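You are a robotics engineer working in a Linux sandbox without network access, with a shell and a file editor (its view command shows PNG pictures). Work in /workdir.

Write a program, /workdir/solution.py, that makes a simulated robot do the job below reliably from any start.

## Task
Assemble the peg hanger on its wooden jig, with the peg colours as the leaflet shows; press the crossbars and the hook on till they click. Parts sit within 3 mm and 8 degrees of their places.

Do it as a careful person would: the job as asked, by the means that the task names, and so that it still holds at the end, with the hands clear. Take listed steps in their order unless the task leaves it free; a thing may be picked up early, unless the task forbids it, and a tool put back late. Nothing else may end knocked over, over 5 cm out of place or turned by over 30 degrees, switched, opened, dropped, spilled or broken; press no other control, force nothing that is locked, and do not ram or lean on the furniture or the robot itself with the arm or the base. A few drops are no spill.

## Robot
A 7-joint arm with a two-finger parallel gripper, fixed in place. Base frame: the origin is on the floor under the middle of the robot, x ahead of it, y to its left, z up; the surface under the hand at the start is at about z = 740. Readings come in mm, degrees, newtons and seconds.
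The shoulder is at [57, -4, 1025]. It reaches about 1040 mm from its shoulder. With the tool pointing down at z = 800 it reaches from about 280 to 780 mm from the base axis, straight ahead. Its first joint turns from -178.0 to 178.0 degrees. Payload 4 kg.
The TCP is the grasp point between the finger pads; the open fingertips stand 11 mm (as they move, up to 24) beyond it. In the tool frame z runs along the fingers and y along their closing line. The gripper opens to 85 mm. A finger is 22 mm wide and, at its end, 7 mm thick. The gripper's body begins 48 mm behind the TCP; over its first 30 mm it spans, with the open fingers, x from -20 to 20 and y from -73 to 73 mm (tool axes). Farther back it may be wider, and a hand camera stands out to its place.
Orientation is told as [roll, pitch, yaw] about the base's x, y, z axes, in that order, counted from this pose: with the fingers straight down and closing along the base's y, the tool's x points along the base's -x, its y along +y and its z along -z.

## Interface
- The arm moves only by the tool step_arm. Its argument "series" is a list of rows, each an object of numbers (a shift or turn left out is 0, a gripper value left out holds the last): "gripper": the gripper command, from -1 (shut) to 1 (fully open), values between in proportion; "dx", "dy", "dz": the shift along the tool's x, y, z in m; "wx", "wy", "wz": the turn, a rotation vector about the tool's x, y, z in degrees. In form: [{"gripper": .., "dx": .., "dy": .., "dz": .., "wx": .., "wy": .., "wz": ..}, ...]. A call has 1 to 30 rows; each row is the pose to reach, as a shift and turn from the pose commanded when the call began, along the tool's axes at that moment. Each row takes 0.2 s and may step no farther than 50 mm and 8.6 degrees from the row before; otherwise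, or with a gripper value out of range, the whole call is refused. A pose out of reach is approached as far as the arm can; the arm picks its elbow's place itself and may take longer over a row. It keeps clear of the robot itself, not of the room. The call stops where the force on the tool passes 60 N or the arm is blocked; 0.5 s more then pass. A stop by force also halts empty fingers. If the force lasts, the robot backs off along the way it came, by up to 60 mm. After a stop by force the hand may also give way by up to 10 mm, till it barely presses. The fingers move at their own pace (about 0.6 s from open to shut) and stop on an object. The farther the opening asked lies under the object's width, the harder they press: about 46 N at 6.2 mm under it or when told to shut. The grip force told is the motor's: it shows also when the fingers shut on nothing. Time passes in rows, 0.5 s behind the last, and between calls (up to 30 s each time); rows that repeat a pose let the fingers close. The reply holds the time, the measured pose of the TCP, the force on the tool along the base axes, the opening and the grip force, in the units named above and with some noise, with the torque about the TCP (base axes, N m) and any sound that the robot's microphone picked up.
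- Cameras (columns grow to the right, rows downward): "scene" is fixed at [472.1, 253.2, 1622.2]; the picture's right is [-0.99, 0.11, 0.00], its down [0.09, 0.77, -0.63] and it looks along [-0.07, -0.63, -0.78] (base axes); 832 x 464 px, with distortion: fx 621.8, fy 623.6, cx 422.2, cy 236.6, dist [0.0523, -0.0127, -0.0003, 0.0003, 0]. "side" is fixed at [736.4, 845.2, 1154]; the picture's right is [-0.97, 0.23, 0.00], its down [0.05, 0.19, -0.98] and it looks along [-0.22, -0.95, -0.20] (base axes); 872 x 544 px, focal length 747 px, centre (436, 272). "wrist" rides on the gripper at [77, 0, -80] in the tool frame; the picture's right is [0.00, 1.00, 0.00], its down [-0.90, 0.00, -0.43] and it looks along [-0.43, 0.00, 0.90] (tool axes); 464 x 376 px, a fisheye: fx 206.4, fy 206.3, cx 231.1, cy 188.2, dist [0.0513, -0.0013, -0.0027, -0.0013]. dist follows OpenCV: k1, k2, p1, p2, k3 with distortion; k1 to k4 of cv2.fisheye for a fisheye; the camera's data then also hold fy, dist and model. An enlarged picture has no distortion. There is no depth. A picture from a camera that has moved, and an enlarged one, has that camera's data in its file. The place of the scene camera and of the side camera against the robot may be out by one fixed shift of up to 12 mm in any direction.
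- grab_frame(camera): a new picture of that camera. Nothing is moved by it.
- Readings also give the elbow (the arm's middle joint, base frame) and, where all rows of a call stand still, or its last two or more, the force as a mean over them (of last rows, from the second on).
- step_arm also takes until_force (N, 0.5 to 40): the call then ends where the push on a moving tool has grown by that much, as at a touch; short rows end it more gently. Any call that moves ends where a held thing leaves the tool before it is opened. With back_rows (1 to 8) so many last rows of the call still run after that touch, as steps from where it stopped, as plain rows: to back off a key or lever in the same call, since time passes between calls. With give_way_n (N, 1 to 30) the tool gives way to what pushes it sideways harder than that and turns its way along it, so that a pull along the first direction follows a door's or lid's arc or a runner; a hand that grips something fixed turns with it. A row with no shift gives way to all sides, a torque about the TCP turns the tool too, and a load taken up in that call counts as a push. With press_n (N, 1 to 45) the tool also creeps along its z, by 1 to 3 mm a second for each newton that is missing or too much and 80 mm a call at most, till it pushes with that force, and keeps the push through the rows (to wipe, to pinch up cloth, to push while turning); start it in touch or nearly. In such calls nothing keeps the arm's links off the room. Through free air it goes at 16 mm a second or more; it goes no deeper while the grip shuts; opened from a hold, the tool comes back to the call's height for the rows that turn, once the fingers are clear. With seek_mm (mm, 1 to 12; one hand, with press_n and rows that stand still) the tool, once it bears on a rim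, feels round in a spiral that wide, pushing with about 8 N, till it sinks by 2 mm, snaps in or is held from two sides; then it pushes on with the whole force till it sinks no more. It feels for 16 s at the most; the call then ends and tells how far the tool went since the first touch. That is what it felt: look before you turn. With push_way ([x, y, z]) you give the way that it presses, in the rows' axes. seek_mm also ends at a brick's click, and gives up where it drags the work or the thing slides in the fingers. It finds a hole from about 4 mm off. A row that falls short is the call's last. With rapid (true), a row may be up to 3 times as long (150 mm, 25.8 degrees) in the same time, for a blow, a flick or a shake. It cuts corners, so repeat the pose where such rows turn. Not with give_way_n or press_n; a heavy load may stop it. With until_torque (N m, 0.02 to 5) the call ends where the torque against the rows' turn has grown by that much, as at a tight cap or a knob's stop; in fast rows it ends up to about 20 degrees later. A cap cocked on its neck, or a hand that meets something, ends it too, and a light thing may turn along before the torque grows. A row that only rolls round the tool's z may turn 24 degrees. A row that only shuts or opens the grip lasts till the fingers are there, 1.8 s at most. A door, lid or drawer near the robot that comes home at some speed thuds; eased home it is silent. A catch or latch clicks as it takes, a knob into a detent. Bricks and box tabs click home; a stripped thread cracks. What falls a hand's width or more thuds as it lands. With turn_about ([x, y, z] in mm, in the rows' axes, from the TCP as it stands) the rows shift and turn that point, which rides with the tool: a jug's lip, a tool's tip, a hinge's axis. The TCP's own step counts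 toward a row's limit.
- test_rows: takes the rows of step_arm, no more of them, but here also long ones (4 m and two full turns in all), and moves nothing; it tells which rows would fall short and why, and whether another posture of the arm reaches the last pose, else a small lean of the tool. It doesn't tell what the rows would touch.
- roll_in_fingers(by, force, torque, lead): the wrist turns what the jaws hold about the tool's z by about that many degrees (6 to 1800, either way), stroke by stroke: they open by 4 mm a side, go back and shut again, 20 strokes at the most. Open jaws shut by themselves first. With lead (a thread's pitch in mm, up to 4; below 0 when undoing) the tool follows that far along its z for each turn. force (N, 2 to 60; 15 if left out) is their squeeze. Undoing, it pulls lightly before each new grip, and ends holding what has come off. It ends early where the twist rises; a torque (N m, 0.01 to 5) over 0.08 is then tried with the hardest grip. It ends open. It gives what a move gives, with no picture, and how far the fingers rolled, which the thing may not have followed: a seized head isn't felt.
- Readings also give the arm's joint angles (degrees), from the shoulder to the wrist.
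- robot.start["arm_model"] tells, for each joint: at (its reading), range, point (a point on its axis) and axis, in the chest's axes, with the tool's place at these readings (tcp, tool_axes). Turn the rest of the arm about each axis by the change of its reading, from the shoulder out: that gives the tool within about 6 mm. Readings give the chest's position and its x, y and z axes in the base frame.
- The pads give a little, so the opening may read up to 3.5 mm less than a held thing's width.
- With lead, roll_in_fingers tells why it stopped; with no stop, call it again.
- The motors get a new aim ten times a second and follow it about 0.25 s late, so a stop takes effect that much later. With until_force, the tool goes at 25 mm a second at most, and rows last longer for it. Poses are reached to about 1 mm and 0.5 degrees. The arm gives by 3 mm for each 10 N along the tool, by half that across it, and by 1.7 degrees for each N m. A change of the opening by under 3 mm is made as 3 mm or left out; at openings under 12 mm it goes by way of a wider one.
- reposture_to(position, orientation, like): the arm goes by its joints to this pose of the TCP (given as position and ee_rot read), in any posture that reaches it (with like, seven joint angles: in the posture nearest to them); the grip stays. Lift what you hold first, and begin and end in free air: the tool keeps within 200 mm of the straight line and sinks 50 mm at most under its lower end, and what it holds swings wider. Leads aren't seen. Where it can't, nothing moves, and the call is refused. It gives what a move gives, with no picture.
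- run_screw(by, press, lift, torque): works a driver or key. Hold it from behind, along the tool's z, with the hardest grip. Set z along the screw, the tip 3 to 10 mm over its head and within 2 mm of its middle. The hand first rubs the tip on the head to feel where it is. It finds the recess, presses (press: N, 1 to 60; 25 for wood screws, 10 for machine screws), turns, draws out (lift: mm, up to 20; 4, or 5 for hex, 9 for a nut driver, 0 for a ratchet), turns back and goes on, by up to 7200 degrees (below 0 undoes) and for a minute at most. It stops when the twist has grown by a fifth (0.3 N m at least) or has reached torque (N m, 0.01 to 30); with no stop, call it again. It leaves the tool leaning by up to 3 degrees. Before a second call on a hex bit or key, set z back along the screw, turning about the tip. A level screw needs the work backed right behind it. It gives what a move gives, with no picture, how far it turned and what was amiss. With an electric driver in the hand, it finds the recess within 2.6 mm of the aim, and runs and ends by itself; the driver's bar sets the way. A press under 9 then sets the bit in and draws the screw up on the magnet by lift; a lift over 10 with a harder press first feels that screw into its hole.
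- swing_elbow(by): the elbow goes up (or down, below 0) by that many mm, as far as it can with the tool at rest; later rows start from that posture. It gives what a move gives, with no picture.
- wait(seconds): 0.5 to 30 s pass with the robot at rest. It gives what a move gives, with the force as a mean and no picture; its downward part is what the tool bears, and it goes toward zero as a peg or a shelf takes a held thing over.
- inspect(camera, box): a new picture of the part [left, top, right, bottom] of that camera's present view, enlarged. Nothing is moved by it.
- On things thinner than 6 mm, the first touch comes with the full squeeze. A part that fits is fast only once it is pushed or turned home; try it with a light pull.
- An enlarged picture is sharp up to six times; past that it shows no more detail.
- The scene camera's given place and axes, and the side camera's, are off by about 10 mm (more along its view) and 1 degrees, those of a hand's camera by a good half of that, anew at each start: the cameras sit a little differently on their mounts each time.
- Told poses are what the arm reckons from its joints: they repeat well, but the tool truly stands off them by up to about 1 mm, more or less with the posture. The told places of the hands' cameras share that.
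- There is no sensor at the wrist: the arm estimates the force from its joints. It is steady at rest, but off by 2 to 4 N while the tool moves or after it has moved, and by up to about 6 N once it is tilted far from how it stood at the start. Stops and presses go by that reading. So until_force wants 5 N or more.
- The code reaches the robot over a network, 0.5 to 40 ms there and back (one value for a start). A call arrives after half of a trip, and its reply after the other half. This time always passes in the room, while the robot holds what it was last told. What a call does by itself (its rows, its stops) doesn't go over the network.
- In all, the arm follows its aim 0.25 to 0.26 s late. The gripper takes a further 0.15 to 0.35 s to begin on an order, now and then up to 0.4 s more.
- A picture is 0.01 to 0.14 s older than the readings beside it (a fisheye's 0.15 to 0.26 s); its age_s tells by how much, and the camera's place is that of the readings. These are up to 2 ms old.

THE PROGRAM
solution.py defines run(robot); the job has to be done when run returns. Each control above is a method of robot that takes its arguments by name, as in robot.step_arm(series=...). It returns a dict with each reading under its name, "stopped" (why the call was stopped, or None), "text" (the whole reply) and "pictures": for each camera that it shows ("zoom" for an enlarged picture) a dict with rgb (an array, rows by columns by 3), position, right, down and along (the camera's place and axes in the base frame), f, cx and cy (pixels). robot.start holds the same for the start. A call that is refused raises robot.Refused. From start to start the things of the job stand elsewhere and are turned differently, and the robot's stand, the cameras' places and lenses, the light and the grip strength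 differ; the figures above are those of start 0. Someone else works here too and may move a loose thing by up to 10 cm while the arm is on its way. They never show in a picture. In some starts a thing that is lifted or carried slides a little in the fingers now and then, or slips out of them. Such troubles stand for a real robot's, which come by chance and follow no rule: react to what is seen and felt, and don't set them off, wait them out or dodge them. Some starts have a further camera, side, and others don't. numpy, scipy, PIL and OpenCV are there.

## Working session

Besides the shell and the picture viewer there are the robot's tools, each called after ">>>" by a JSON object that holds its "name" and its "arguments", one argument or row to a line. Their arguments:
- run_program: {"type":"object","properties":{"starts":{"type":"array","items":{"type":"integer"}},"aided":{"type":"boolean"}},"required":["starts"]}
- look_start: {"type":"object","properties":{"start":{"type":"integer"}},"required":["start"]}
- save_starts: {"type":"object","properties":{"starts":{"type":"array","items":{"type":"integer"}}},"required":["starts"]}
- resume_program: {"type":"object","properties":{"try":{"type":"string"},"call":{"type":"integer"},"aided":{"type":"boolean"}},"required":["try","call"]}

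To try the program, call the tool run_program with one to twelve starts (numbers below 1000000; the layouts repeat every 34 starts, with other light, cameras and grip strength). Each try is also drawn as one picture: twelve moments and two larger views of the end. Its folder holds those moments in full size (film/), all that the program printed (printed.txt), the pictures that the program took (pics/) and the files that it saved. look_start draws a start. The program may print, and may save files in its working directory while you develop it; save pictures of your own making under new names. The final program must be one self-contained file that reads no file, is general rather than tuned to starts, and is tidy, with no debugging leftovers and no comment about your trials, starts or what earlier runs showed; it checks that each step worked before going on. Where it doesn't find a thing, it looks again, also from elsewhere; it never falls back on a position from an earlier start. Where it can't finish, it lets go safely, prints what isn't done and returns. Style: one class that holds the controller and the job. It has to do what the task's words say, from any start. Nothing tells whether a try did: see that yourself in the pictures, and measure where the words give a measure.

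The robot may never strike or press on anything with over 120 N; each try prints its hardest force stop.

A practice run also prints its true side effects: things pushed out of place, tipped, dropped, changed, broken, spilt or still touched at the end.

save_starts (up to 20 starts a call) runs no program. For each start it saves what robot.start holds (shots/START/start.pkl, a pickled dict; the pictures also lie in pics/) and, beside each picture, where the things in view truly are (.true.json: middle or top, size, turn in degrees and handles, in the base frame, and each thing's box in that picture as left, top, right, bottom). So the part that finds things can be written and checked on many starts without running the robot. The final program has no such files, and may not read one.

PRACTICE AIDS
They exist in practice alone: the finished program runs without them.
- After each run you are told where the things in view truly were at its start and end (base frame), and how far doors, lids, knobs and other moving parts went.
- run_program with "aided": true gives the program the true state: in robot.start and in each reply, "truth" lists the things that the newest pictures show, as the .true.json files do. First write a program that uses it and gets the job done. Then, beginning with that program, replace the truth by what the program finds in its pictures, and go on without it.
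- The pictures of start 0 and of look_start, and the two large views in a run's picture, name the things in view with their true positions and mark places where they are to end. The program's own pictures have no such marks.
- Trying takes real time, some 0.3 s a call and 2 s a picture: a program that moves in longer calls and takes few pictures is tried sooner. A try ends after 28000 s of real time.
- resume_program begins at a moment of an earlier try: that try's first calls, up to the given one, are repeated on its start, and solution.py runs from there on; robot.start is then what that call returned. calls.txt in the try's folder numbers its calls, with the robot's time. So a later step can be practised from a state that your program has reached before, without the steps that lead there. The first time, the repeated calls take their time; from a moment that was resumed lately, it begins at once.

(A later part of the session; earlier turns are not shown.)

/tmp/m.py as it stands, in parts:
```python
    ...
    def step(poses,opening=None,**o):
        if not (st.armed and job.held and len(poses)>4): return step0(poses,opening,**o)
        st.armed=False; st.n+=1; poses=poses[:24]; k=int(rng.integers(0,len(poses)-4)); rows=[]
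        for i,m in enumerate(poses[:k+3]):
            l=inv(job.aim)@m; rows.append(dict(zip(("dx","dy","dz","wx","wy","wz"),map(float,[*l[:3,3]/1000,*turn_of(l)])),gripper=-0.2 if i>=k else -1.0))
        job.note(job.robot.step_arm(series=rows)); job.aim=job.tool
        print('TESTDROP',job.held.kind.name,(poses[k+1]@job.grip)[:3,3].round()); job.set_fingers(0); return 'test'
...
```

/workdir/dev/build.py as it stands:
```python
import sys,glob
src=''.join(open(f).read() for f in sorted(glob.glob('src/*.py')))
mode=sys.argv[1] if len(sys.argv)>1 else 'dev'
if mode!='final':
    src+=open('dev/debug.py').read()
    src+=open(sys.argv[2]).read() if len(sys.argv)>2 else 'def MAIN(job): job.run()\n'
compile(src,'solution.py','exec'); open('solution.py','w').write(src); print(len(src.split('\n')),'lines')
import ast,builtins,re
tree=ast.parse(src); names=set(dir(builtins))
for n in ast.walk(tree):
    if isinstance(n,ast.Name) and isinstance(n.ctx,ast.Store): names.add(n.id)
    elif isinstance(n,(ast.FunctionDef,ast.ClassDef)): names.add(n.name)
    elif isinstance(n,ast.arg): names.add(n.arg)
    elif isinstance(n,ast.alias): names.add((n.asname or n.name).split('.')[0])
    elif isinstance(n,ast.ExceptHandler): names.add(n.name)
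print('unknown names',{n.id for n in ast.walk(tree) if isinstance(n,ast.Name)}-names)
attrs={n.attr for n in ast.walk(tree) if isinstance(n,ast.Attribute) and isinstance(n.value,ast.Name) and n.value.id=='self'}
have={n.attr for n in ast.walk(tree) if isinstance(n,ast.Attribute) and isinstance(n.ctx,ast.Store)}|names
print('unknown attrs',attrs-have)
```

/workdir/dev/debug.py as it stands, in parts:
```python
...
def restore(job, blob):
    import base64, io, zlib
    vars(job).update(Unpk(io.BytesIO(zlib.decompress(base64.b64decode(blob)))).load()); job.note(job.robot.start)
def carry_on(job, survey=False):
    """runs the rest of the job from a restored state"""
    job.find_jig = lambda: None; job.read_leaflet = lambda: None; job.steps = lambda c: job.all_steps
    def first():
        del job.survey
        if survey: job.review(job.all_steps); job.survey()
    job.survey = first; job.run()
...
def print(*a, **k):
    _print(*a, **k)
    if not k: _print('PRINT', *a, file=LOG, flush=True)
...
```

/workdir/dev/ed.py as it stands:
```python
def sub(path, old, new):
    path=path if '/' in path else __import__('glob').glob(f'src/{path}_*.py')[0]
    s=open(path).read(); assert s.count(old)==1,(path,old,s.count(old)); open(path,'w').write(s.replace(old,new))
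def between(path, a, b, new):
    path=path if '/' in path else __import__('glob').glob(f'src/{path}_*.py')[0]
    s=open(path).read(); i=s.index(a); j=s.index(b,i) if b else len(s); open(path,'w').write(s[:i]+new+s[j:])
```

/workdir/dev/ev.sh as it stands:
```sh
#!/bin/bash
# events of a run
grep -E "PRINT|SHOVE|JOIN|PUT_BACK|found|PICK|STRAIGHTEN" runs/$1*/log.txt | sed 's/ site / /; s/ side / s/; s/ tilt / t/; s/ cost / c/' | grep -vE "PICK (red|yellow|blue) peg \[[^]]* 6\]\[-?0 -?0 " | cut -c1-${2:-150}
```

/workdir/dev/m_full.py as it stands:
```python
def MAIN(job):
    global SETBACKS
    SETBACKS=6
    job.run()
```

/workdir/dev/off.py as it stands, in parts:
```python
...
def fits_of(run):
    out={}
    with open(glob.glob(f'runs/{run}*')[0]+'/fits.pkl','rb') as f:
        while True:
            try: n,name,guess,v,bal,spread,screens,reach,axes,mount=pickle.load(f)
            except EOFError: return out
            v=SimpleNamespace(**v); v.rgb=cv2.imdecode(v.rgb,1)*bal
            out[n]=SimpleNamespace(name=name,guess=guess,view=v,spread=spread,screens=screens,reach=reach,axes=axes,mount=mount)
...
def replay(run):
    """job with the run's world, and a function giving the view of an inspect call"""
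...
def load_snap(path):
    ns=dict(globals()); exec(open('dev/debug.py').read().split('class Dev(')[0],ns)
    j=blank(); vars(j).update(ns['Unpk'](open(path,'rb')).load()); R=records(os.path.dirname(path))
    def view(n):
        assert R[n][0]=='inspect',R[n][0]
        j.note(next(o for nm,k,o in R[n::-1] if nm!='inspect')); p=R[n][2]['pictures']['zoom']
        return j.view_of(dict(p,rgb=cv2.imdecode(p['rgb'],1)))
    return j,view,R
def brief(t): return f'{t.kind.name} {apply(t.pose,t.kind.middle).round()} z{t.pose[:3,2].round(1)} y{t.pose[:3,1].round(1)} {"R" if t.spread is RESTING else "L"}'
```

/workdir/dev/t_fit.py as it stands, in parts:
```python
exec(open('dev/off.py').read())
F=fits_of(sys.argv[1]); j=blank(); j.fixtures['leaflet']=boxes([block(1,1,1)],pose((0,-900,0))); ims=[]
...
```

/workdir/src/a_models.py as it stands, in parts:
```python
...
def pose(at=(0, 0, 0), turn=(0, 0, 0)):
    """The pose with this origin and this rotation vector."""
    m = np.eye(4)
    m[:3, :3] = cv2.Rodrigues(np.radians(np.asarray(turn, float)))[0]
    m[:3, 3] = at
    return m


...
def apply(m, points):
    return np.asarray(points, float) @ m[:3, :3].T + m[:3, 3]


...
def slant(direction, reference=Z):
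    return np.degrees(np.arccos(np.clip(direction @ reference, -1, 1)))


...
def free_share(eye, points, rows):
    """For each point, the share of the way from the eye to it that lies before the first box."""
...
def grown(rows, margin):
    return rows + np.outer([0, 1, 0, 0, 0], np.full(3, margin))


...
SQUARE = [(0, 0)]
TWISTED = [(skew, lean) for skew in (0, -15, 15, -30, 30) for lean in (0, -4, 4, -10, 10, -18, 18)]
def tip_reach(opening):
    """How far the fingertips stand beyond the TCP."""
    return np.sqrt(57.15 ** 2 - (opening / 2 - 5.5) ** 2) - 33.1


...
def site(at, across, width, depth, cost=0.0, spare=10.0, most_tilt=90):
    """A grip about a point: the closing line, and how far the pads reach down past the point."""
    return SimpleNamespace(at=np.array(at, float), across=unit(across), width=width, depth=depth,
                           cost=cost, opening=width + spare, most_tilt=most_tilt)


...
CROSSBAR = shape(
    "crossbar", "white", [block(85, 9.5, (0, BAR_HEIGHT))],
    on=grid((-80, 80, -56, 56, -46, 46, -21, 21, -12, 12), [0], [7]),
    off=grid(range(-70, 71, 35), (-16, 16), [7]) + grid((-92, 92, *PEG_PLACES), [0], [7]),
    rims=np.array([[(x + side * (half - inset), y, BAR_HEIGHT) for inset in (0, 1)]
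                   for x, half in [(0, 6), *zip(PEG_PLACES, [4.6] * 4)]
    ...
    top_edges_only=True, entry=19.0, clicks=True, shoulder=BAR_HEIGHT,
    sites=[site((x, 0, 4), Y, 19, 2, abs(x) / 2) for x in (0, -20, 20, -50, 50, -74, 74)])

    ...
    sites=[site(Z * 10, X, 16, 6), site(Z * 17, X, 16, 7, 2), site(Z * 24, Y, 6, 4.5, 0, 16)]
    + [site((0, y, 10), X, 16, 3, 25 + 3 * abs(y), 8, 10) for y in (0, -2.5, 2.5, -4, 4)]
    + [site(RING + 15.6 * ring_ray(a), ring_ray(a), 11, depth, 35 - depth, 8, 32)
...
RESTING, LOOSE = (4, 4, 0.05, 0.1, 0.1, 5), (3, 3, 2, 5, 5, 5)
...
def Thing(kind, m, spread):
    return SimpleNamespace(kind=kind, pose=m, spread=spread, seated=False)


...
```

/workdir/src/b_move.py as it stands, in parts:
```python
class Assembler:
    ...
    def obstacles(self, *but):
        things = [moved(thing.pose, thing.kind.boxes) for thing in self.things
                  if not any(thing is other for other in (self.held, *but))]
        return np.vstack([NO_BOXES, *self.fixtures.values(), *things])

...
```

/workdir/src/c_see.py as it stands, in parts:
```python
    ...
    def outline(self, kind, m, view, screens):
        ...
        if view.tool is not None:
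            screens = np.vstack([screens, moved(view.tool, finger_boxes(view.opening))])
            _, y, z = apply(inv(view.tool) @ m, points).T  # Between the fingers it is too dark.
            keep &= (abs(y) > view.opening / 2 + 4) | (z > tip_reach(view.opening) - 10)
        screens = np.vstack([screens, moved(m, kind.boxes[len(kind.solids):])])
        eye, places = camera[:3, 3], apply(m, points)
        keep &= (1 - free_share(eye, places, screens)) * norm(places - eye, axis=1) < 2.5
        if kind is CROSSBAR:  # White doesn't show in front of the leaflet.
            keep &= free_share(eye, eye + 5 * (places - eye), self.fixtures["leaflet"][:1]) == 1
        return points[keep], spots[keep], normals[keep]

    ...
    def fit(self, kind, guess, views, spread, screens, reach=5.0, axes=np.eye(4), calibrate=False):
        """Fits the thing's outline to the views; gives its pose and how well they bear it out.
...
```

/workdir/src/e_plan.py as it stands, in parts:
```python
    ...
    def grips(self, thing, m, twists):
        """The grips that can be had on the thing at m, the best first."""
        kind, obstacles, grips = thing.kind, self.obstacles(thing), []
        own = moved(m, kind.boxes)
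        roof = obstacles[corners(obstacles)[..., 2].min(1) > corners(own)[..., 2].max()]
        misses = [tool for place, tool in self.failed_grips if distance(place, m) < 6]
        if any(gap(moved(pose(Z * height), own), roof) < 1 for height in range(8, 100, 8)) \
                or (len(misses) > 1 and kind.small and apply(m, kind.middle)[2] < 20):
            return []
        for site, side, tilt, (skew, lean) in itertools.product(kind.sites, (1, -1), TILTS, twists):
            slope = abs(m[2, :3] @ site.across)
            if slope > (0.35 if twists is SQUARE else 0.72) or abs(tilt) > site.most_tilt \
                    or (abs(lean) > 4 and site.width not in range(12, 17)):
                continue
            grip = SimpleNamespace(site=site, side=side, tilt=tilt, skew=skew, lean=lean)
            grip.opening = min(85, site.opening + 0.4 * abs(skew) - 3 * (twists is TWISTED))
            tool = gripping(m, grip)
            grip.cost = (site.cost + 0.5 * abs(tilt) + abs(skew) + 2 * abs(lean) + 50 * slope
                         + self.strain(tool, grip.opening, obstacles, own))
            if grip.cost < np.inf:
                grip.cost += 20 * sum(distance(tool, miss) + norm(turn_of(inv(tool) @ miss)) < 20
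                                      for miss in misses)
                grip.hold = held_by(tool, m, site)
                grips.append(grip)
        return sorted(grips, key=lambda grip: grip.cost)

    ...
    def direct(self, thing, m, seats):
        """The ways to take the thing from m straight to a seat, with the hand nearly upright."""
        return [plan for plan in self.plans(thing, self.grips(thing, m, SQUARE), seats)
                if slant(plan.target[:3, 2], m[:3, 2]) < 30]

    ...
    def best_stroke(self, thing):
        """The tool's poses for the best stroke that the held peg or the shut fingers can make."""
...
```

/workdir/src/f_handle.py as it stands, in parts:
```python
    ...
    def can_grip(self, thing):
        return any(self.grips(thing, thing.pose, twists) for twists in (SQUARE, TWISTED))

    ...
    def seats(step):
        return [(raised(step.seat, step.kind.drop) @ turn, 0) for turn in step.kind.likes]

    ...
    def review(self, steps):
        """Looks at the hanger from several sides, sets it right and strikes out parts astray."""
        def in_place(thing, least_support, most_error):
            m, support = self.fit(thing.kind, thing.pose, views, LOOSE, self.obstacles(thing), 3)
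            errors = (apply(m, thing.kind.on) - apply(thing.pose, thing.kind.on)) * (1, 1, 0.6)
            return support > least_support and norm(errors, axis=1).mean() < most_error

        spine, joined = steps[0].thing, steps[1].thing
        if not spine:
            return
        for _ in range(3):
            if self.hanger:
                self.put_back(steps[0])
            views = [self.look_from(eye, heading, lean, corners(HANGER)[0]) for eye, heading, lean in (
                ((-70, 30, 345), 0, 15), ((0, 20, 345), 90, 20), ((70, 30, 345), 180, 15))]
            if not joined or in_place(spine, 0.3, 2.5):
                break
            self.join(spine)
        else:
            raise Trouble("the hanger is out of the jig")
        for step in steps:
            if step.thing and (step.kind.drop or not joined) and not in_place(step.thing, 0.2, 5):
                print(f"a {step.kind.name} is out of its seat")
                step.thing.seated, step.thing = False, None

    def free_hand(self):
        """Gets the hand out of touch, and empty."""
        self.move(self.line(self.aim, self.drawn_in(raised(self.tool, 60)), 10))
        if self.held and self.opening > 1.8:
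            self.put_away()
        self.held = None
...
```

```bash
cd /workdir && python - <<'E'
exec(open('dev/ed.py').read())
sub('f','''        for step in steps:
            if step.thing and (step.kind.drop or not joined) and not in_place(step.thing, 0.2, 5):
                print(f"a {step.kind.name} is out of its seat")
                step.thing.seated, step.thing = False, None
''','''        for step in steps:
            if step.thing and (step.kind.drop or not joined) and not in_place(step.thing, 0.2, 5):
                print(f"a {step.kind.name} is out of its seat")
                step.thing.seated, step.thing = False, None
            elif step.kind.drop and step.on.thing and not step.thing:
                peg = Thing(step.kind, step.seat, RESTING)
                if in_place(peg, 0.5, 3):
                    peg.seated, step.thing = True, peg
                    self.things.append(peg)
''')
sub('f','"""Looks at the hanger from several sides, sets it right and strikes out parts astray."""','"""Looks at the hanger from several sides, sets it right and notes which pegs are home."""')
sub('c','''            keep &= free_share(eye, eye + 5 * (places - eye), self.fixtures["leaflet"][:1]) == 1
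''','''            leaflet = grown(self.fixtures["leaflet"][:1], 6)
            keep &= free_share(eye, eye + 5 * (places - eye), leaflet) == 1
''')
sub('e','''                    or (abs(lean) > 4 and site.width not in range(12, 17)):''','''                    or (abs(lean) > 4 and site.width not in range(12, 17)) \\
                    or (skew and not kind.small):''')
sub('a','for x in (0, -20, 20, -50, 50, -74, 74)])','for x in (0, -20, 20, -50, 50, -74, 74, -82, 82)])')
sub('a','site((0, y, 10), X, 16, 3, 25 + 3 * abs(y), 8, 10) for y in (0, -2.5, 2.5, -4, 4)]','site((0, y, 10), X, 16, 3, 25 + 12 * abs(y), 8, 10) for y in (0, -1.5, 1.5)]')
E
ls runs/036_start352/snap*; cat > /tmp/t.py <<'E'
exec(open('dev/off.py').read())
j,view,R=load_snap('runs/036_start352/snap263.pkl')
ns=[n for n in range(263,275) if R[n][0]=='inspect'][:3]; V=[view(n) for n in ns]
for st in j.all_steps:
    if st.kind.drop:
        m,s=j.fit(st.kind,st.seat,V,LOOSE,j.obstacles(st.thing),3); print(st.kind.name,bool(st.thing),round(s,2),norm((apply(m,st.kind.on)-apply(st.seat,st.kind.on))*(1,1,.6),axis=1).mean().round(1))
F=fits_of('036_start342'); j,view,R=replay('036_start342')
for n,f in F.items():
    if f.name=='crossbar' and (n in (77,129) or n>200):
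        j.mount=f.mount; m,s=j.fit(CROSSBAR,f.guess,[f.view],f.spread,f.screens,f.reach,f.axes); print(n,round(s,2),m[:3,3].round(1),end='; ')
E
python /tmp/t.py
```

```text
runs/036_start352/snap109.pkl
runs/036_start352/snap137.pkl
runs/036_start352/snap185.pkl
runs/036_start352/snap206.pkl
runs/036_start352/snap224.pkl
runs/036_start352/snap242.pkl
runs/036_start352/snap263.pkl
runs/036_start352/snap35.pkl
runs/036_start352/snap353.pkl
runs/036_start352/snap354.pkl
runs/036_start352/snap438.pkl
runs/036_start352/snap439.pkl
runs/036_start352/snap51.pkl
runs/036_start352/snap517.pkl
runs/036_start352/snap518.pkl
runs/036_start352/snap602.pkl
runs/036_start352/snap71.pkl
runs/036_start352/snap79.pkl
red peg True 0.77 0.5
red peg True 0.9 0.8
red peg True 0.8 0.7
red peg False 0.78 1.2
yellow peg False 0.0 0.0
yellow peg False 0.0 0.0
yellow peg False 0.0 0.0
yellow peg False 0.0 0.0
blue peg False 0.0 0.0
blue peg False 0.0 0.0
blue peg False 0.0 0.0
blue peg False 0.0 0.0
77 0.65 [75.3 -0 80]; 129 0.65 [75.5 -0 80]; 205 0.65 [0.1 0 80]; 210 0.98 [0.3 0.1 80]; 215 0.97 [-0.3 -0.6 80]; 216 0.96 [-0.1 -0.6 79.9]; 217 0.96 [-0.1 -0.5 79.8]; 222 0.88 [-75.5 -0.3 80]; 223 0.85 [-75.3 -0.5 80.1]; 224 0.85 [-75.4 -0.6 80.4]; 229 0.65 [-74.9 0 80]; 234 0.98 [-74.5 -0 80]; 239 0.97 [-74.3 -0.1 80]; 240 0.96 [-74.6 -0.1 79.8]; 241 0.96 [-74.3 -0.1 80.1]; 
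```

```bash
cd /workdir && ls runs/036_start364/snap1*; cat > /tmp/t.py <<'E'
exec(open('dev/off.py').read())
j,view,R=load_snap('runs/036_start364/snap147.pkl'); view(max(n for n in range(147) if R[n][0]=='inspect'))
bar=[t for t in j.things if t.kind is CROSSBAR and not t.seated][0]; print(brief(bar))
st=[s for s in j.all_steps if not s.thing][0]
base=bar.pose.copy()
for dx,dy,yaw in [(0,0,0),(0,-15,0),(-4,0,0),(0,-25,0),(-4,-10,-2.5)]:
    bar.pose=pose((dx,dy,0))@base@pose(turn=Z*yaw)
    t=time.time()
    for tw in (SQUARE,TWISTED):
        G=j.grips(bar,bar.pose,tw); print((dx,dy),len(G),[(g.site.at[0],g.tilt,g.lean,round(g.cost)) for g in G[:3]],end=' ')
    D=j.direct(bar,bar.pose,j.seats(st)); print('direct',len(D))
    if not j.can_grip(bar):
        s=j.best_stroke(bar); print('  stroke',s and (apply(s[0],Z*tip_reach(0)).round(),apply(s[1],Z*tip_reach(0)).round(),s[2].round(),round(slant(s[0][:3,2],-Z))),round(time.time()-t,1))
E
python /tmp/t.py
```

```text
runs/036_start364/snap129.pkl
runs/036_start364/snap147.pkl
runs/036_start364/snap155.pkl
runs/036_start364/snap180.pkl
runs/036_start364/snap187.pkl
crossbar [142 -7 4] z[0 -0 1] y[1 0 -0] R
(0, 0) 0 [] (0, 0) 0 [] direct 0
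  stroke (array([115, 76, 3]), array([180, 59, 3]), array([162, -16, 3]), 12) 6.4
(0, -15) 0 [] (0, -15) 0 [] direct 0
  stroke (array([118, -107, 3]), array([175, -91, 3]), array([167, -18, 3]), 12) 6.0
(-4, 0) 0 [] (-4, 0) 0 [] direct 0
  stroke (array([111, 77, 3]), array([182, 58, 3]), array([162, -17, 3]), 12) 5.6
(0, -25) 0 [] (0, -25) 0 [] direct 0
  stroke (array([140, 64, 3]), array([172, 10, 3]), array([163, -39, 3]), 12) 6.0
(-4, -10) 0 [] (-4, -10) 0 [] direct 0
  stroke (array([119, 80, 3]), array([178, 46, 3]), array([153, -35, 3]), 12) 7.0
```

```bash
cd /workdir && cat dev/resume.py dev/m_on.py; cat > dev/m_until.py <<'E'
def MAIN(job):
    """carries on till the first peg is to be done"""
    global SETBACKS
    SETBACKS=4
    do0=job.do
    def do(step):
        if step.kind.drop: raise SystemError('enough')
        do0(step)
    job.do=do
    restore(job,BLOB); carry_on(job)
E
```

```text
"""python dev/resume.py SNAPFILE MAIN.py : dev build with that snapshot embedded as SNAP"""
import sys,base64,zlib,subprocess
blob=base64.b64encode(zlib.compress(open(sys.argv[1],'rb').read())).decode()
open('/tmp/main.py','w').write(f'SNAP = "{blob}"\n'+open(sys.argv[2]).read())
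subprocess.run([sys.executable,'dev/build.py','dev','/tmp/main.py'])
def MAIN(job):
    global SETBACKS
    SETBACKS=5
    restore(job,SNAP); carry_on(job)
```

```bash
cd /workdir && sed -i 's/BLOB/SNAP/' dev/m_until.py && python dev/resume.py runs/036_start364/snap147.pkl dev/m_until.py
```

```text
1814 lines
unknown names set()
unknown attrs set()
```

>>> {"name": "resume_program", "arguments": {
  "try": "036_start364",
  "call": 147
}}

```text
start 364: the program ran to its end; ended at 364 s after 44 calls; force stops 0; side effects: none; picture: runs/037_start364/film.png
truly, at the start (base frame, mm): hanger spine middle [816.0, -181.0, 754.0], turned 166.0 degrees; red peg middle [343.0, -555.0, 779.0], turned -135.0 degrees; red peg middle [343.0, -499.0, 779.0], turned -135.0 degrees; red peg middle [315.0, -640.0, 779.0], turned -135.0 degrees; red peg middle [315.0, -583.0, 779.0], turned -135.0 degrees; yellow peg middle [258.0, -583.0, 779.0], turned -135.0 degrees; yellow peg middle [400.0, -555.0, 779.0], turned -135.0 degrees; yellow peg middle [315.0, -527.0, 779.0], turned -135.0 degrees; yellow peg middle [343.0, -612.0, 779.0], turned -135.0 degrees; blue peg middle [371.0, -583.0, 779.0], turned -135.0 degrees; blue peg middle [286.0, -555.0, 779.0], turned -135.0 degrees; blue peg middle [371.0, -527.0, 779.0], turned -135.0 degrees; blue peg middle [286.0, -612.0, 779.0], turned -135.0 degrees; white crossbar middle [620.0, -315.0, 744.0], turned -133.0 degrees; white crossbar middle [659.0, -275.0, 744.0], turned -137.0 degrees; white crossbar middle [688.0, -243.0, 744.0], turned -139.0 degrees
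truly, at the end (base frame, mm): hanger spine middle [538.0, -432.0, 824.0], turned 45.0 degrees; red peg middle [343.0, -555.0, 779.0], turned -135.0 degrees; red peg middle [343.0, -499.0, 779.0], turned -135.0 degrees; red peg middle [315.0, -640.0, 779.0], turned -135.0 degrees; red peg middle [315.0, -583.0, 779.0], turned -135.0 degrees; yellow peg middle [258.0, -583.0, 779.0], turned -135.0 degrees; yellow peg middle [400.0, -555.0, 779.0], turned -135.0 degrees; yellow peg middle [315.0, -527.0, 779.0], turned -135.0 degrees; yellow peg middle [343.0, -612.0, 779.0], turned -135.0 degrees; blue peg middle [371.0, -583.0, 779.0], turned -135.0 degrees; blue peg middle [286.0, -555.0, 779.0], turned -135.0 degrees; blue peg middle [371.0, -527.0, 779.0], turned -135.0 degrees; blue peg middle [286.0, -612.0, 779.0], turned -135.0 degrees; white crossbar middle [485.0, -485.0, 824.0], turned -135.0 degrees; white crossbar middle [538.0, -432.0, 824.0], turned -135.0 degrees; white crossbar middle [591.0, -379.0, 824.0], turned -135.0 degrees
do:1810 < work:1667 < assemble:1679 < run:1692 < carry_on:1742 SystemError('enough')
calls 43 cpu 11 clock 363.8
```

```bash
cd /workdir && bash dev/ev.sh 037 && python dev/build.py dev dev/m_full.py
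```

```text
#0 SHOVE crossbar fingers [142 -7 4] [0 -0 1] [114.6 81.3 26.3] psi 0 lean 12 [65 -17 0] -> [162 -16 3]
#14   SHOVED to [167 -13 4] [-0 -0 1]
#14 PICK crossbar [166.9 -13.4 0][0 -0 63.1] [20 0 4] w 19 s1 t20 0 0 c39 -> [212 72 0][0 0 60]
#25 PICK crossbar [212.7 71.3 0][0 0 60.2] [0 0 4] w 19 s1 t0 0 0 c0 -> [-75 0 80][0 0 90]
PRINT do:1810 < work:1667 < assemble:1679 < run:1692 < carry_on:1742 SystemError('enough')
PRINT calls 43 cpu 11 clock 363.8
1807 lines
unknown names set()
unknown attrs set()
```

>>> {"name": "run_program", "arguments": {
  "starts": [340,351,353,359,360,361,362,363,365,371]
}}

```text
start 340: the program ran to its end; ended at 687 s after 397 calls; force stops 0; side effects: none; picture: runs/038_start340/film.png
truly, at the start (base frame, mm): hanger spine middle [721.0, -228.0, 754.0], turned 172.0 degrees; red peg middle [202.0, -555.0, 779.0], turned -135.0 degrees; red peg middle [202.0, -498.0, 779.0], turned -135.0 degrees; red peg middle [173.0, -640.0, 779.0], turned -135.0 degrees; red peg middle [173.0, -583.0, 779.0], turned -135.0 degrees; yellow peg middle [117.0, -583.0, 779.0], turned -135.0 degrees; yellow peg middle [258.0, -555.0, 779.0], turned -135.0 degrees; yellow peg middle [173.0, -527.0, 779.0], turned -135.0 degrees; yellow peg middle [202.0, -612.0, 779.0], turned -135.0 degrees; blue peg middle [230.0, -583.0, 779.0], turned -135.0 degrees; blue peg middle [145.0, -555.0, 779.0], turned -135.0 degrees; blue peg middle [230.0, -527.0, 779.0], turned -135.0 degrees; blue peg middle [145.0, -612.0, 779.0], turned -135.0 degrees; white crossbar middle [339.0, -333.0, 744.0], turned -34.0 degrees; white crossbar middle [493.0, -238.0, 744.0], turned -155.0 degrees; white crossbar middle [598.0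, -254.0, 744.0], turned -135.0 degrees
truly, at the end (base frame, mm): hanger spine middle [397.0, -431.0, 824.0], turned 45.0 degrees; red peg middle [473.0, -401.0, 805.0], turned -135.0 degrees; red peg middle [426.0, -355.0, 805.0], turned -135.0 degrees; red peg middle [402.0, -330.0, 805.0], turned -135.0 degrees; red peg middle [498.0, -426.0, 805.0], turned -133.0 degrees; yellow peg middle [349.0, -383.0, 805.0], turned -134.0 degrees; yellow peg middle [373.0, -408.0, 805.0], turned -135.0 degrees; yellow peg middle [420.0, -455.0, 805.0], turned -134.0 degrees; yellow peg middle [445.0, -479.0, 805.0], turned -135.0 degrees; blue peg middle [367.0, -507.0, 805.0], turned -135.0 degrees; blue peg middle [392.0, -532.0, 805.0], turned -135.0 degrees; blue peg middle [320.0, -461.0, 805.0], turned -135.0 degrees; blue peg middle [296.0, -436.0, 805.0], turned -134.0 degrees; white crossbar middle [450.0, -378.0, 824.0], turned 45.0 degrees; white crossbar middle [344.0, -484.0, 824.0], turned -135.0 degrees; white crossbar middle [397.0, -431.0, 824.0], turned -135.0 degrees
The hanger is assembled.
calls 397 cpu 36 clock 687.3

start 351: the program ran to its end; ended at 709 s after 405 calls; force stops 0; side effects: none; picture: runs/038_start351/film.png
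truly, at the start (base frame, mm): hanger spine middle [731.0, -212.0, 754.0], turned -44.0 degrees; red peg middle [272.0, -555.0, 779.0], turned -135.0 degrees; red peg middle [272.0, -498.0, 779.0], turned -135.0 degrees; red peg middle [244.0, -640.0, 779.0], turned -135.0 degrees; red peg middle [244.0, -583.0, 779.0], turned -135.0 degrees; yellow peg middle [188.0, -583.0, 779.0], turned -135.0 degrees; yellow peg middle [329.0, -555.0, 779.0], turned -135.0 degrees; yellow peg middle [244.0, -527.0, 779.0], turned -135.0 degrees; yellow peg middle [272.0, -612.0, 779.0], turned -135.0 degrees; blue peg middle [301.0, -583.0, 779.0], turned -135.0 degrees; blue peg middle [216.0, -555.0, 779.0], turned -135.0 degrees; blue peg middle [301.0, -527.0, 779.0], turned -135.0 degrees; blue peg middle [216.0, -612.0, 779.0], turned -135.0 degrees; white crossbar middle [425.0, -337.0, 744.0], turned 139.0 degrees; white crossbar middle [536.0, -274.0, 744.0], turned -128.0 degrees; white crossbar middle [617.0, -236.0, 744.0], turned 69.0 degrees
truly, at the end (base frame, mm): hanger spine middle [467.0, -432.0, 824.0], turned -135.0 degrees; red peg middle [497.0, -355.0, 805.0], turned -135.0 degrees; red peg middle [472.0, -330.0, 805.0], turned -135.0 degrees; red peg middle [568.0, -427.0, 805.0], turned -134.0 degrees; red peg middle [543.0, -402.0, 805.0], turned -135.0 degrees; yellow peg middle [515.0, -480.0, 805.0], turned -135.0 degrees; yellow peg middle [419.0, -383.0, 805.0], turned -135.0 degrees; yellow peg middle [444.0, -408.0, 805.0], turned -135.0 degrees; yellow peg middle [490.0, -455.0, 805.0], turned -135.0 degrees; blue peg middle [391.0, -461.0, 805.0], turned -135.0 degrees; blue peg middle [437.0, -508.0, 805.0], turned -135.0 degrees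; blue peg middle [366.0, -436.0, 805.0], turned -135.0 degrees; blue peg middle [462.0, -533.0, 805.0], turned -135.0 degrees; white crossbar middle [520.0, -379.0, 824.0], turned -135.0 degrees; white crossbar middle [467.0, -432.0, 824.0], turned -135.0 degrees; white crossbar middle [414.0, -485.0, 824.0], turned 45.0 degrees
The hanger is assembled.
calls 405 cpu 49 clock 709.2

start 353: the program ran to its end; ended at 1212 s after 707 calls; force stops 0; side effects: none; picture: runs/038_start353/film.png
truly, at the start (base frame, mm): hanger spine middle [672.0, -111.0, 754.0], turned 152.0 degrees; red peg middle [237.0, -520.0, 779.0], turned -135.0 degrees; red peg middle [237.0, -463.0, 779.0], turned -135.0 degrees; red peg middle [209.0, -604.0, 779.0], turned -135.0 degrees; red peg middle [209.0, -548.0, 779.0], turned -135.0 degrees; yellow peg middle [152.0, -548.0, 779.0], turned -135.0 degrees; yellow peg middle [294.0, -520.0, 779.0], turned -135.0 degrees; yellow peg middle [209.0, -491.0, 779.0], turned -135.0 degrees; yellow peg middle [237.0, -576.0, 779.0], turned -135.0 degrees; blue peg middle [265.0, -548.0, 779.0], turned -135.0 degrees; blue peg middle [181.0, -520.0, 779.0], turned -135.0 degrees; blue peg middle [265.0, -491.0, 779.0], turned -135.0 degrees; blue peg middle [181.0, -576.0, 779.0], turned -135.0 degrees; white crossbar middle [506.0, -267.0, 744.0], turned -129.0 degrees; white crossbar middle [565.0, -234.0, 744.0], turned -130.0 degrees; white crossbar middle [588.0, -183.0, 744.0], turned -134.0 degrees
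truly, at the end (base frame, mm): hanger spine middle [432.0, -396.0, 824.0], turned 45.0 degrees; red peg middle [462.0, -319.0, 805.0], turned -135.0 degrees; red peg middle [437.0, -295.0, 805.0], turned -137.0 degrees; red peg middle [533.0, -391.0, 805.0], turned -135.0 degrees; red peg middle [509.0, -366.0, 805.0], turned -135.0 degrees; yellow peg middle [384.0, -348.0, 805.0], turned -135.0 degrees; yellow peg middle [409.0, -373.0, 805.0], turned -135.0 degrees; yellow peg middle [455.0, -419.0, 805.0], turned -135.0 degrees; yellow peg middle [480.0, -444.0, 805.0], turned -137.0 degrees; blue peg middle [356.0, -426.0, 805.0], turned -135.0 degrees; blue peg middle [403.0, -472.0, 805.0], turned -135.0 degrees; blue peg middle [331.0, -400.0, 805.0], turned -135.0 degrees; blue peg middle [427.0, -497.0, 805.0], turned -139.0 degrees; white crossbar middle [485.0, -343.0, 824.0], turned -135.0 degrees; white crossbar middle [432.0, -396.0, 824.0], turned -135.0 degrees; white crossbar middle [379.0, -449.0, 824.0], turned -135.0 degrees
the fingers have missed the crossbar
the hook is not where it should be
no hook is to be found
no hook is to be found
no hook is to be found
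no hook is to be found
Not done: hook
calls 707 cpu 122 clock 1211.5

start 359: the program ran to its end; ended at 813 s after 442 calls; force stops 0; side effects: none; picture: runs/038_start359/film.png
truly, at the start (base frame, mm): hanger spine middle [744.0, -119.0, 754.0], turned 171.0 degrees; red peg middle [308.0, -520.0, 779.0], turned -135.0 degrees; red peg middle [308.0, -463.0, 779.0], turned -135.0 degrees; red peg middle [279.0, -605.0, 779.0], turned -135.0 degrees; red peg middle [279.0, -548.0, 779.0], turned -135.0 degrees; yellow peg middle [223.0, -548.0, 779.0], turned -135.0 degrees; yellow peg middle [364.0, -520.0, 779.0], turned -135.0 degrees; yellow peg middle [279.0, -491.0, 779.0], turned -135.0 degrees; yellow peg middle [308.0, -576.0, 779.0], turned -135.0 degrees; blue peg middle [336.0, -548.0, 779.0], turned -135.0 degrees; blue peg middle [251.0, -520.0, 779.0], turned -135.0 degrees; blue peg middle [336.0, -491.0, 779.0], turned -135.0 degrees; blue peg middle [251.0, -576.0, 779.0], turned -135.0 degrees; white crossbar middle [632.0, -283.0, 744.0], turned -134.0 degrees; white crossbar middle [661.0, -237.0, 744.0], turned -135.0 degrees; white crossbar middle [545.0, -175.0, 744.0], turned -57.0 degrees
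truly, at the end (base frame, mm): hanger spine middle [502.0, -396.0, 824.0], turned 45.0 degrees; red peg middle [532.0, -319.0, 805.0], turned -135.0 degrees; red peg middle [507.0, -295.0, 805.0], turned -135.0 degrees; red peg middle [604.0, -391.0, 805.0], turned -136.0 degrees; red peg middle [579.0, -367.0, 805.0], turned -135.0 degrees; yellow peg middle [550.0, -445.0, 805.0], turned -135.0 degrees; yellow peg middle [454.0, -348.0, 805.0], turned -138.0 degrees; yellow peg middle [479.0, -373.0, 805.0], turned -136.0 degrees; yellow peg middle [526.0, -420.0, 805.0], turned -134.0 degrees; blue peg middle [426.0, -426.0, 805.0], turned -136.0 degrees; blue peg middle [472.0, -473.0, 805.0], turned -135.0 degrees; blue peg middle [401.0, -401.0, 805.0], turned -135.0 degrees; blue peg middle [498.0, -497.0, 805.0], turned -135.0 degrees; white crossbar middle [449.0, -449.0, 824.0], turned -135.0 degrees; white crossbar middle [502.0, -396.0, 824.0], turned -135.0 degrees; white crossbar middle [555.0, -343.0, 824.0], turned -135.0 degrees
The hanger is assembled.
calls 442 cpu 83 clock 812.7

start 360: the program ran to its end; ended at 859 s after 473 calls; force stops 0; side effects: none; picture: runs/038_start360/film.png
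truly, at the start (base frame, mm): hanger spine middle [747.0, -153.0, 754.0], turned -45.0 degrees; red peg middle [308.0, -520.0, 779.0], turned -135.0 degrees; red peg middle [308.0, -463.0, 779.0], turned -135.0 degrees; red peg middle [280.0, -604.0, 779.0], turned -135.0 degrees; red peg middle [280.0, -548.0, 779.0], turned -135.0 degrees; yellow peg middle [223.0, -548.0, 779.0], turned -135.0 degrees; yellow peg middle [364.0, -520.0, 779.0], turned -135.0 degrees; yellow peg middle [280.0, -491.0, 779.0], turned -135.0 degrees; yellow peg middle [308.0, -576.0, 779.0], turned -135.0 degrees; blue peg middle [336.0, -548.0, 779.0], turned -135.0 degrees; blue peg middle [251.0, -520.0, 779.0], turned -135.0 degrees; blue peg middle [336.0, -491.0, 779.0], turned -135.0 degrees; blue peg middle [251.0, -576.0, 779.0], turned -135.0 degrees; white crossbar middle [520.0, -261.0, 744.0], turned 131.0 degrees; white crossbar middle [659.0, -234.0, 744.0], turned -137.0 degrees; white crossbar middle [681.0, -170.0, 744.0], turned -138.0 degrees
truly, at the end (base frame, mm): hanger spine middle [502.0, -396.0, 824.0], turned -135.0 degrees; red peg middle [532.0, -320.0, 805.0], turned -135.0 degrees; red peg middle [507.0, -295.0, 805.0], turned -135.0 degrees; red peg middle [603.0, -391.0, 805.0], turned -134.0 degrees; red peg middle [579.0, -367.0, 805.0], turned -135.0 degrees; yellow peg middle [550.0, -445.0, 805.0], turned -135.0 degrees; yellow peg middle [454.0, -348.0, 805.0], turned -135.0 degrees; yellow peg middle [479.0, -373.0, 805.0], turned -135.0 degrees; yellow peg middle [526.0, -420.0, 805.0], turned -135.0 degrees; blue peg middle [426.0, -426.0, 805.0], turned -135.0 degrees; blue peg middle [473.0, -473.0, 805.0], turned -135.0 degrees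; blue peg middle [401.0, -401.0, 805.0], turned -135.0 degrees; blue peg middle [497.0, -498.0, 805.0], turned -135.0 degrees; white crossbar middle [449.0, -450.0, 824.0], turned 45.0 degrees; white crossbar middle [502.0, -396.0, 824.0], turned -135.0 degrees; white crossbar middle [555.0, -343.0, 824.0], turned -135.0 degrees
the fingers have missed the crossbar
The hanger is assembled.
calls 473 cpu 85 clock 859.3

start 361: the program ran to its end; ended at 799 s after 462 calls; force stops 0; side effects: none; picture: runs/038_start361/film.png
truly, at the start (base frame, mm): hanger spine middle [824.0, -255.0, 754.0], turned -54.0 degrees; red peg middle [343.0, -555.0, 779.0], turned -135.0 degrees; red peg middle [343.0, -498.0, 779.0], turned -135.0 degrees; red peg middle [315.0, -640.0, 779.0], turned -135.0 degrees; red peg middle [315.0, -583.0, 779.0], turned -135.0 degrees; yellow peg middle [258.0, -583.0, 779.0], turned -135.0 degrees; yellow peg middle [400.0, -555.0, 779.0], turned -135.0 degrees; yellow peg middle [315.0, -527.0, 779.0], turned -135.0 degrees; yellow peg middle [343.0, -612.0, 779.0], turned -135.0 degrees; blue peg middle [371.0, -583.0, 779.0], turned -135.0 degrees; blue peg middle [287.0, -555.0, 779.0], turned -135.0 degrees; blue peg middle [371.0, -527.0, 779.0], turned -135.0 degrees; blue peg middle [287.0, -612.0, 779.0], turned -135.0 degrees; white crossbar middle [590.0, -290.0, 744.0], turned -128.0 degrees; white crossbar middle [657.0, -273.0, 744.0], turned -126.0 degrees; white crossbar middle [712.0, -231.0, 744.0], turned -137.0 degrees
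truly, at the end (base frame, mm): hanger spine middle [538.0, -431.0, 824.0], turned -135.0 degrees; red peg middle [568.0, -355.0, 805.0], turned -135.0 degrees; red peg middle [543.0, -330.0, 805.0], turned -133.0 degrees; red peg middle [639.0, -426.0, 805.0], turned -136.0 degrees; red peg middle [615.0, -401.0, 805.0], turned -135.0 degrees; yellow peg middle [561.0, -455.0, 805.0], turned -134.0 degrees; yellow peg middle [490.0, -383.0, 805.0], turned -135.0 degrees; yellow peg middle [515.0, -408.0, 805.0], turned -135.0 degrees; yellow peg middle [586.0, -479.0, 805.0], turned -135.0 degrees; blue peg middle [462.0, -461.0, 805.0], turned -135.0 degrees; blue peg middle [508.0, -508.0, 805.0], turned -134.0 degrees; blue peg middle [437.0, -436.0, 805.0], turned -135.0 degrees; blue peg middle [533.0, -532.0, 805.0], turned -135.0 degrees; white crossbar middle [591.0, -378.0, 824.0], turned -135.0 degrees; white crossbar middle [538.0, -431.0, 824.0], turned -135.0 degrees; white crossbar middle [485.0, -484.0, 824.0], turned -135.0 degrees
the spine cannot be made out in the fingers
The hanger is assembled.
calls 462 cpu 62 clock 799.4

start 362: the program ran to its end; ended at 712 s after 406 calls; force stops 0; side effects: none; picture: runs/038_start362/film.png
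truly, at the start (base frame, mm): hanger spine middle [634.0, -282.0, 754.0], turned -48.0 degrees; red peg middle [202.0, -626.0, 779.0], turned -135.0 degrees; red peg middle [202.0, -569.0, 779.0], turned -135.0 degrees; red peg middle [174.0, -711.0, 779.0], turned -135.0 degrees; red peg middle [174.0, -654.0, 779.0], turned -135.0 degrees; yellow peg middle [117.0, -654.0, 779.0], turned -135.0 degrees; yellow peg middle [258.0, -626.0, 779.0], turned -135.0 degrees; yellow peg middle [173.0, -597.0, 779.0], turned -135.0 degrees; yellow peg middle [202.0, -682.0, 779.0], turned -135.0 degrees; blue peg middle [230.0, -654.0, 779.0], turned -135.0 degrees; blue peg middle [145.0, -626.0, 779.0], turned -135.0 degrees; blue peg middle [230.0, -597.0, 779.0], turned -135.0 degrees; blue peg middle [145.0, -682.0, 779.0], turned -135.0 degrees; white crossbar middle [478.0, -316.0, 744.0], turned -135.0 degrees; white crossbar middle [540.0, -322.0, 744.0], turned -135.0 degrees; white crossbar middle [576.0, -290.0, 744.0], turned -140.0 degrees
truly, at the end (base frame, mm): hanger spine middle [397.0, -502.0, 824.0], turned -135.0 degrees; red peg middle [473.0, -472.0, 805.0], turned -135.0 degrees; red peg middle [427.0, -425.0, 805.0], turned -136.0 degrees; red peg middle [402.0, -401.0, 805.0], turned -135.0 degrees; red peg middle [498.0, -497.0, 805.0], turned -134.0 degrees; yellow peg middle [373.0, -479.0, 805.0], turned -135.0 degrees; yellow peg middle [420.0, -525.0, 805.0], turned -134.0 degrees; yellow peg middle [445.0, -550.0, 805.0], turned -136.0 degrees; yellow peg middle [348.0, -454.0, 805.0], turned -135.0 degrees; blue peg middle [392.0, -603.0, 805.0], turned -135.0 degrees; blue peg middle [367.0, -578.0, 805.0], turned -135.0 degrees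; blue peg middle [320.0, -532.0, 805.0], turned -135.0 degrees; blue peg middle [296.0, -507.0, 805.0], turned -135.0 degrees; white crossbar middle [397.0, -502.0, 824.0], turned -135.0 degrees; white crossbar middle [344.0, -555.0, 824.0], turned -135.0 degrees; white crossbar middle [450.0, -449.0, 824.0], turned -135.0 degrees
The hanger is assembled.
calls 406 cpu 44 clock 712.2

start 363: the program ran to its end; ended at 1005 s after 518 calls; force stops 0; side effects: none; picture: runs/038_start363/film.png
truly, at the start (base frame, mm): hanger spine middle [617.0, -198.0, 754.0], turned -43.0 degrees; red peg middle [166.0, -520.0, 779.0], turned -135.0 degrees; red peg middle [166.0, -463.0, 779.0], turned -135.0 degrees; red peg middle [138.0, -605.0, 779.0], turned -135.0 degrees; red peg middle [138.0, -548.0, 779.0], turned -135.0 degrees; yellow peg middle [82.0, -548.0, 779.0], turned -135.0 degrees; yellow peg middle [223.0, -520.0, 779.0], turned -135.0 degrees; yellow peg middle [138.0, -491.0, 779.0], turned -135.0 degrees; yellow peg middle [166.0, -576.0, 779.0], turned -135.0 degrees; blue peg middle [195.0, -548.0, 779.0], turned -135.0 degrees; blue peg middle [110.0, -520.0, 779.0], turned -135.0 degrees; blue peg middle [195.0, -491.0, 779.0], turned -135.0 degrees; blue peg middle [110.0, -576.0, 779.0], turned -135.0 degrees; white crossbar middle [505.0, -261.0, 744.0], turned 46.0 degrees; white crossbar middle [690.0, -212.0, 744.0], turned 43.0 degrees; white crossbar middle [548.0, -219.0, 744.0], turned -118.0 degrees
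truly, at the end (base frame, mm): hanger spine middle [361.0, -396.0, 824.0], turned -135.0 degrees; red peg middle [437.0, -366.0, 805.0], turned -136.0 degrees; red peg middle [390.0, -320.0, 805.0], turned -136.0 degrees; red peg middle [366.0, -295.0, 805.0], turned -135.0 degrees; red peg middle [462.0, -391.0, 805.0], turned -135.0 degrees; yellow peg middle [313.0, -348.0, 805.0], turned -135.0 degrees; yellow peg middle [338.0, -373.0, 805.0], turned -135.0 degrees; yellow peg middle [384.0, -420.0, 805.0], turned -135.0 degrees; yellow peg middle [409.0, -445.0, 805.0], turned -135.0 degrees; blue peg middle [331.0, -473.0, 805.0], turned -135.0 degrees; blue peg middle [356.0, -498.0, 805.0], turned -135.0 degrees; blue peg middle [284.0, -426.0, 805.0], turned -135.0 degrees; blue peg middle [260.0, -401.0, 805.0], turned -135.0 degrees; white crossbar middle [308.0, -449.0, 824.0], turned 45.0 degrees; white crossbar middle [361.0, -396.0, 824.0], turned 45.0 degrees; white crossbar middle [414.0, -343.0, 824.0], turned -135.0 degrees
the fingers have missed the hook
the fingers have missed the hook
the fingers have missed the hook
the fingers met something near the spine
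The hanger is assembled.
calls 518 cpu 172 clock 1004.7

start 365: the program ran to its end; ended at 728 s after 411 calls; force stops 0; side effects: none; picture: runs/038_start365/film.png
truly, at the start (base frame, mm): hanger spine middle [732.0, -220.0, 754.0], turned -40.0 degrees; red peg middle [237.0, -520.0, 779.0], turned -135.0 degrees; red peg middle [237.0, -463.0, 779.0], turned -135.0 degrees; red peg middle [209.0, -605.0, 779.0], turned -135.0 degrees; red peg middle [209.0, -548.0, 779.0], turned -135.0 degrees; yellow peg middle [152.0, -548.0, 779.0], turned -135.0 degrees; yellow peg middle [293.0, -520.0, 779.0], turned -135.0 degrees; yellow peg middle [209.0, -491.0, 779.0], turned -135.0 degrees; yellow peg middle [237.0, -576.0, 779.0], turned -135.0 degrees; blue peg middle [265.0, -548.0, 779.0], turned -135.0 degrees; blue peg middle [180.0, -520.0, 779.0], turned -135.0 degrees; blue peg middle [265.0, -491.0, 779.0], turned -135.0 degrees; blue peg middle [180.0, -576.0, 779.0], turned -135.0 degrees; white crossbar middle [537.0, -261.0, 744.0], turned -131.0 degrees; white crossbar middle [306.0, -359.0, 744.0], turned 149.0 degrees; white crossbar middle [614.0, -211.0, 744.0], turned 47.0 degrees
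truly, at the end (base frame, mm): hanger spine middle [432.0, -396.0, 824.0], turned -135.0 degrees; red peg middle [462.0, -320.0, 805.0], turned -136.0 degrees; red peg middle [437.0, -294.0, 805.0], turned -135.0 degrees; red peg middle [533.0, -391.0, 805.0], turned -135.0 degrees; red peg middle [509.0, -366.0, 805.0], turned -135.0 degrees; yellow peg middle [384.0, -348.0, 805.0], turned -135.0 degrees; yellow peg middle [409.0, -373.0, 805.0], turned -131.0 degrees; yellow peg middle [456.0, -419.0, 805.0], turned -133.0 degrees; yellow peg middle [480.0, -444.0, 805.0], turned -135.0 degrees; blue peg middle [356.0, -426.0, 805.0], turned -136.0 degrees; blue peg middle [402.0, -472.0, 805.0], turned -135.0 degrees; blue peg middle [331.0, -401.0, 805.0], turned -135.0 degrees; blue peg middle [427.0, -497.0, 805.0], turned -138.0 degrees; white crossbar middle [379.0, -449.0, 824.0], turned -135.0 degrees; white crossbar middle [485.0, -343.0, 824.0], turned -135.0 degrees; white crossbar middle [432.0, -396.0, 824.0], turned 45.0 degrees
The hanger is assembled.
calls 411 cpu 53 clock 728.1

start 371: the program ran to its end; ended at 841 s after 489 calls; force stops 0; side effects: none; picture: runs/038_start371/film.png
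truly, at the start (base frame, mm): hanger spine middle [709.0, -301.0, 754.0], turned -34.0 degrees; red peg middle [237.0, -590.0, 779.0], turned -135.0 degrees; red peg middle [237.0, -534.0, 779.0], turned -135.0 degrees; red peg middle [209.0, -675.0, 779.0], turned -135.0 degrees; red peg middle [209.0, -619.0, 779.0], turned -135.0 degrees; yellow peg middle [152.0, -619.0, 779.0], turned -135.0 degrees; yellow peg middle [294.0, -590.0, 779.0], turned -135.0 degrees; yellow peg middle [209.0, -562.0, 779.0], turned -135.0 degrees; yellow peg middle [237.0, -647.0, 779.0], turned -135.0 degrees; blue peg middle [265.0, -619.0, 779.0], turned -135.0 degrees; blue peg middle [181.0, -590.0, 779.0], turned -135.0 degrees; blue peg middle [265.0, -562.0, 779.0], turned -135.0 degrees; blue peg middle [181.0, -647.0, 779.0], turned -135.0 degrees; white crossbar middle [525.0, -343.0, 744.0], turned -141.0 degrees; white crossbar middle [563.0, -284.0, 744.0], turned -137.0 degrees; white crossbar middle [328.0, -407.0, 744.0], turned -40.0 degrees
truly, at the end (base frame, mm): hanger spine middle [432.0, -467.0, 824.0], turned -135.0 degrees; red peg middle [508.0, -438.0, 805.0], turned -137.0 degrees; red peg middle [461.0, -391.0, 805.0], turned -133.0 degrees; red peg middle [437.0, -366.0, 805.0], turned -135.0 degrees; red peg middle [533.0, -462.0, 805.0], turned -135.0 degrees; yellow peg middle [384.0, -419.0, 805.0], turned -135.0 degrees; yellow peg middle [408.0, -443.0, 805.0], turned -135.0 degrees; yellow peg middle [455.0, -491.0, 805.0], turned -135.0 degrees; yellow peg middle [480.0, -515.0, 805.0], turned -135.0 degrees; blue peg middle [355.0, -497.0, 805.0], turned -134.0 degrees; blue peg middle [402.0, -544.0, 805.0], turned -135.0 degrees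; blue peg middle [330.0, -472.0, 805.0], turned -136.0 degrees; blue peg middle [427.0, -568.0, 805.0], turned -135.0 degrees; white crossbar middle [432.0, -467.0, 824.0], turned -135.0 degrees; white crossbar middle [379.0, -520.0, 824.0], turned -135.0 degrees; white crossbar middle [485.0, -414.0, 824.0], turned -135.0 degrees
the fingers met something near the spine
the arm was stopped on its way (stopped in row 7: the held thing left the tool; the commanded pose is now the measured one)
The hanger is assembled.
calls 489 cpu 61 clock 840.8
```

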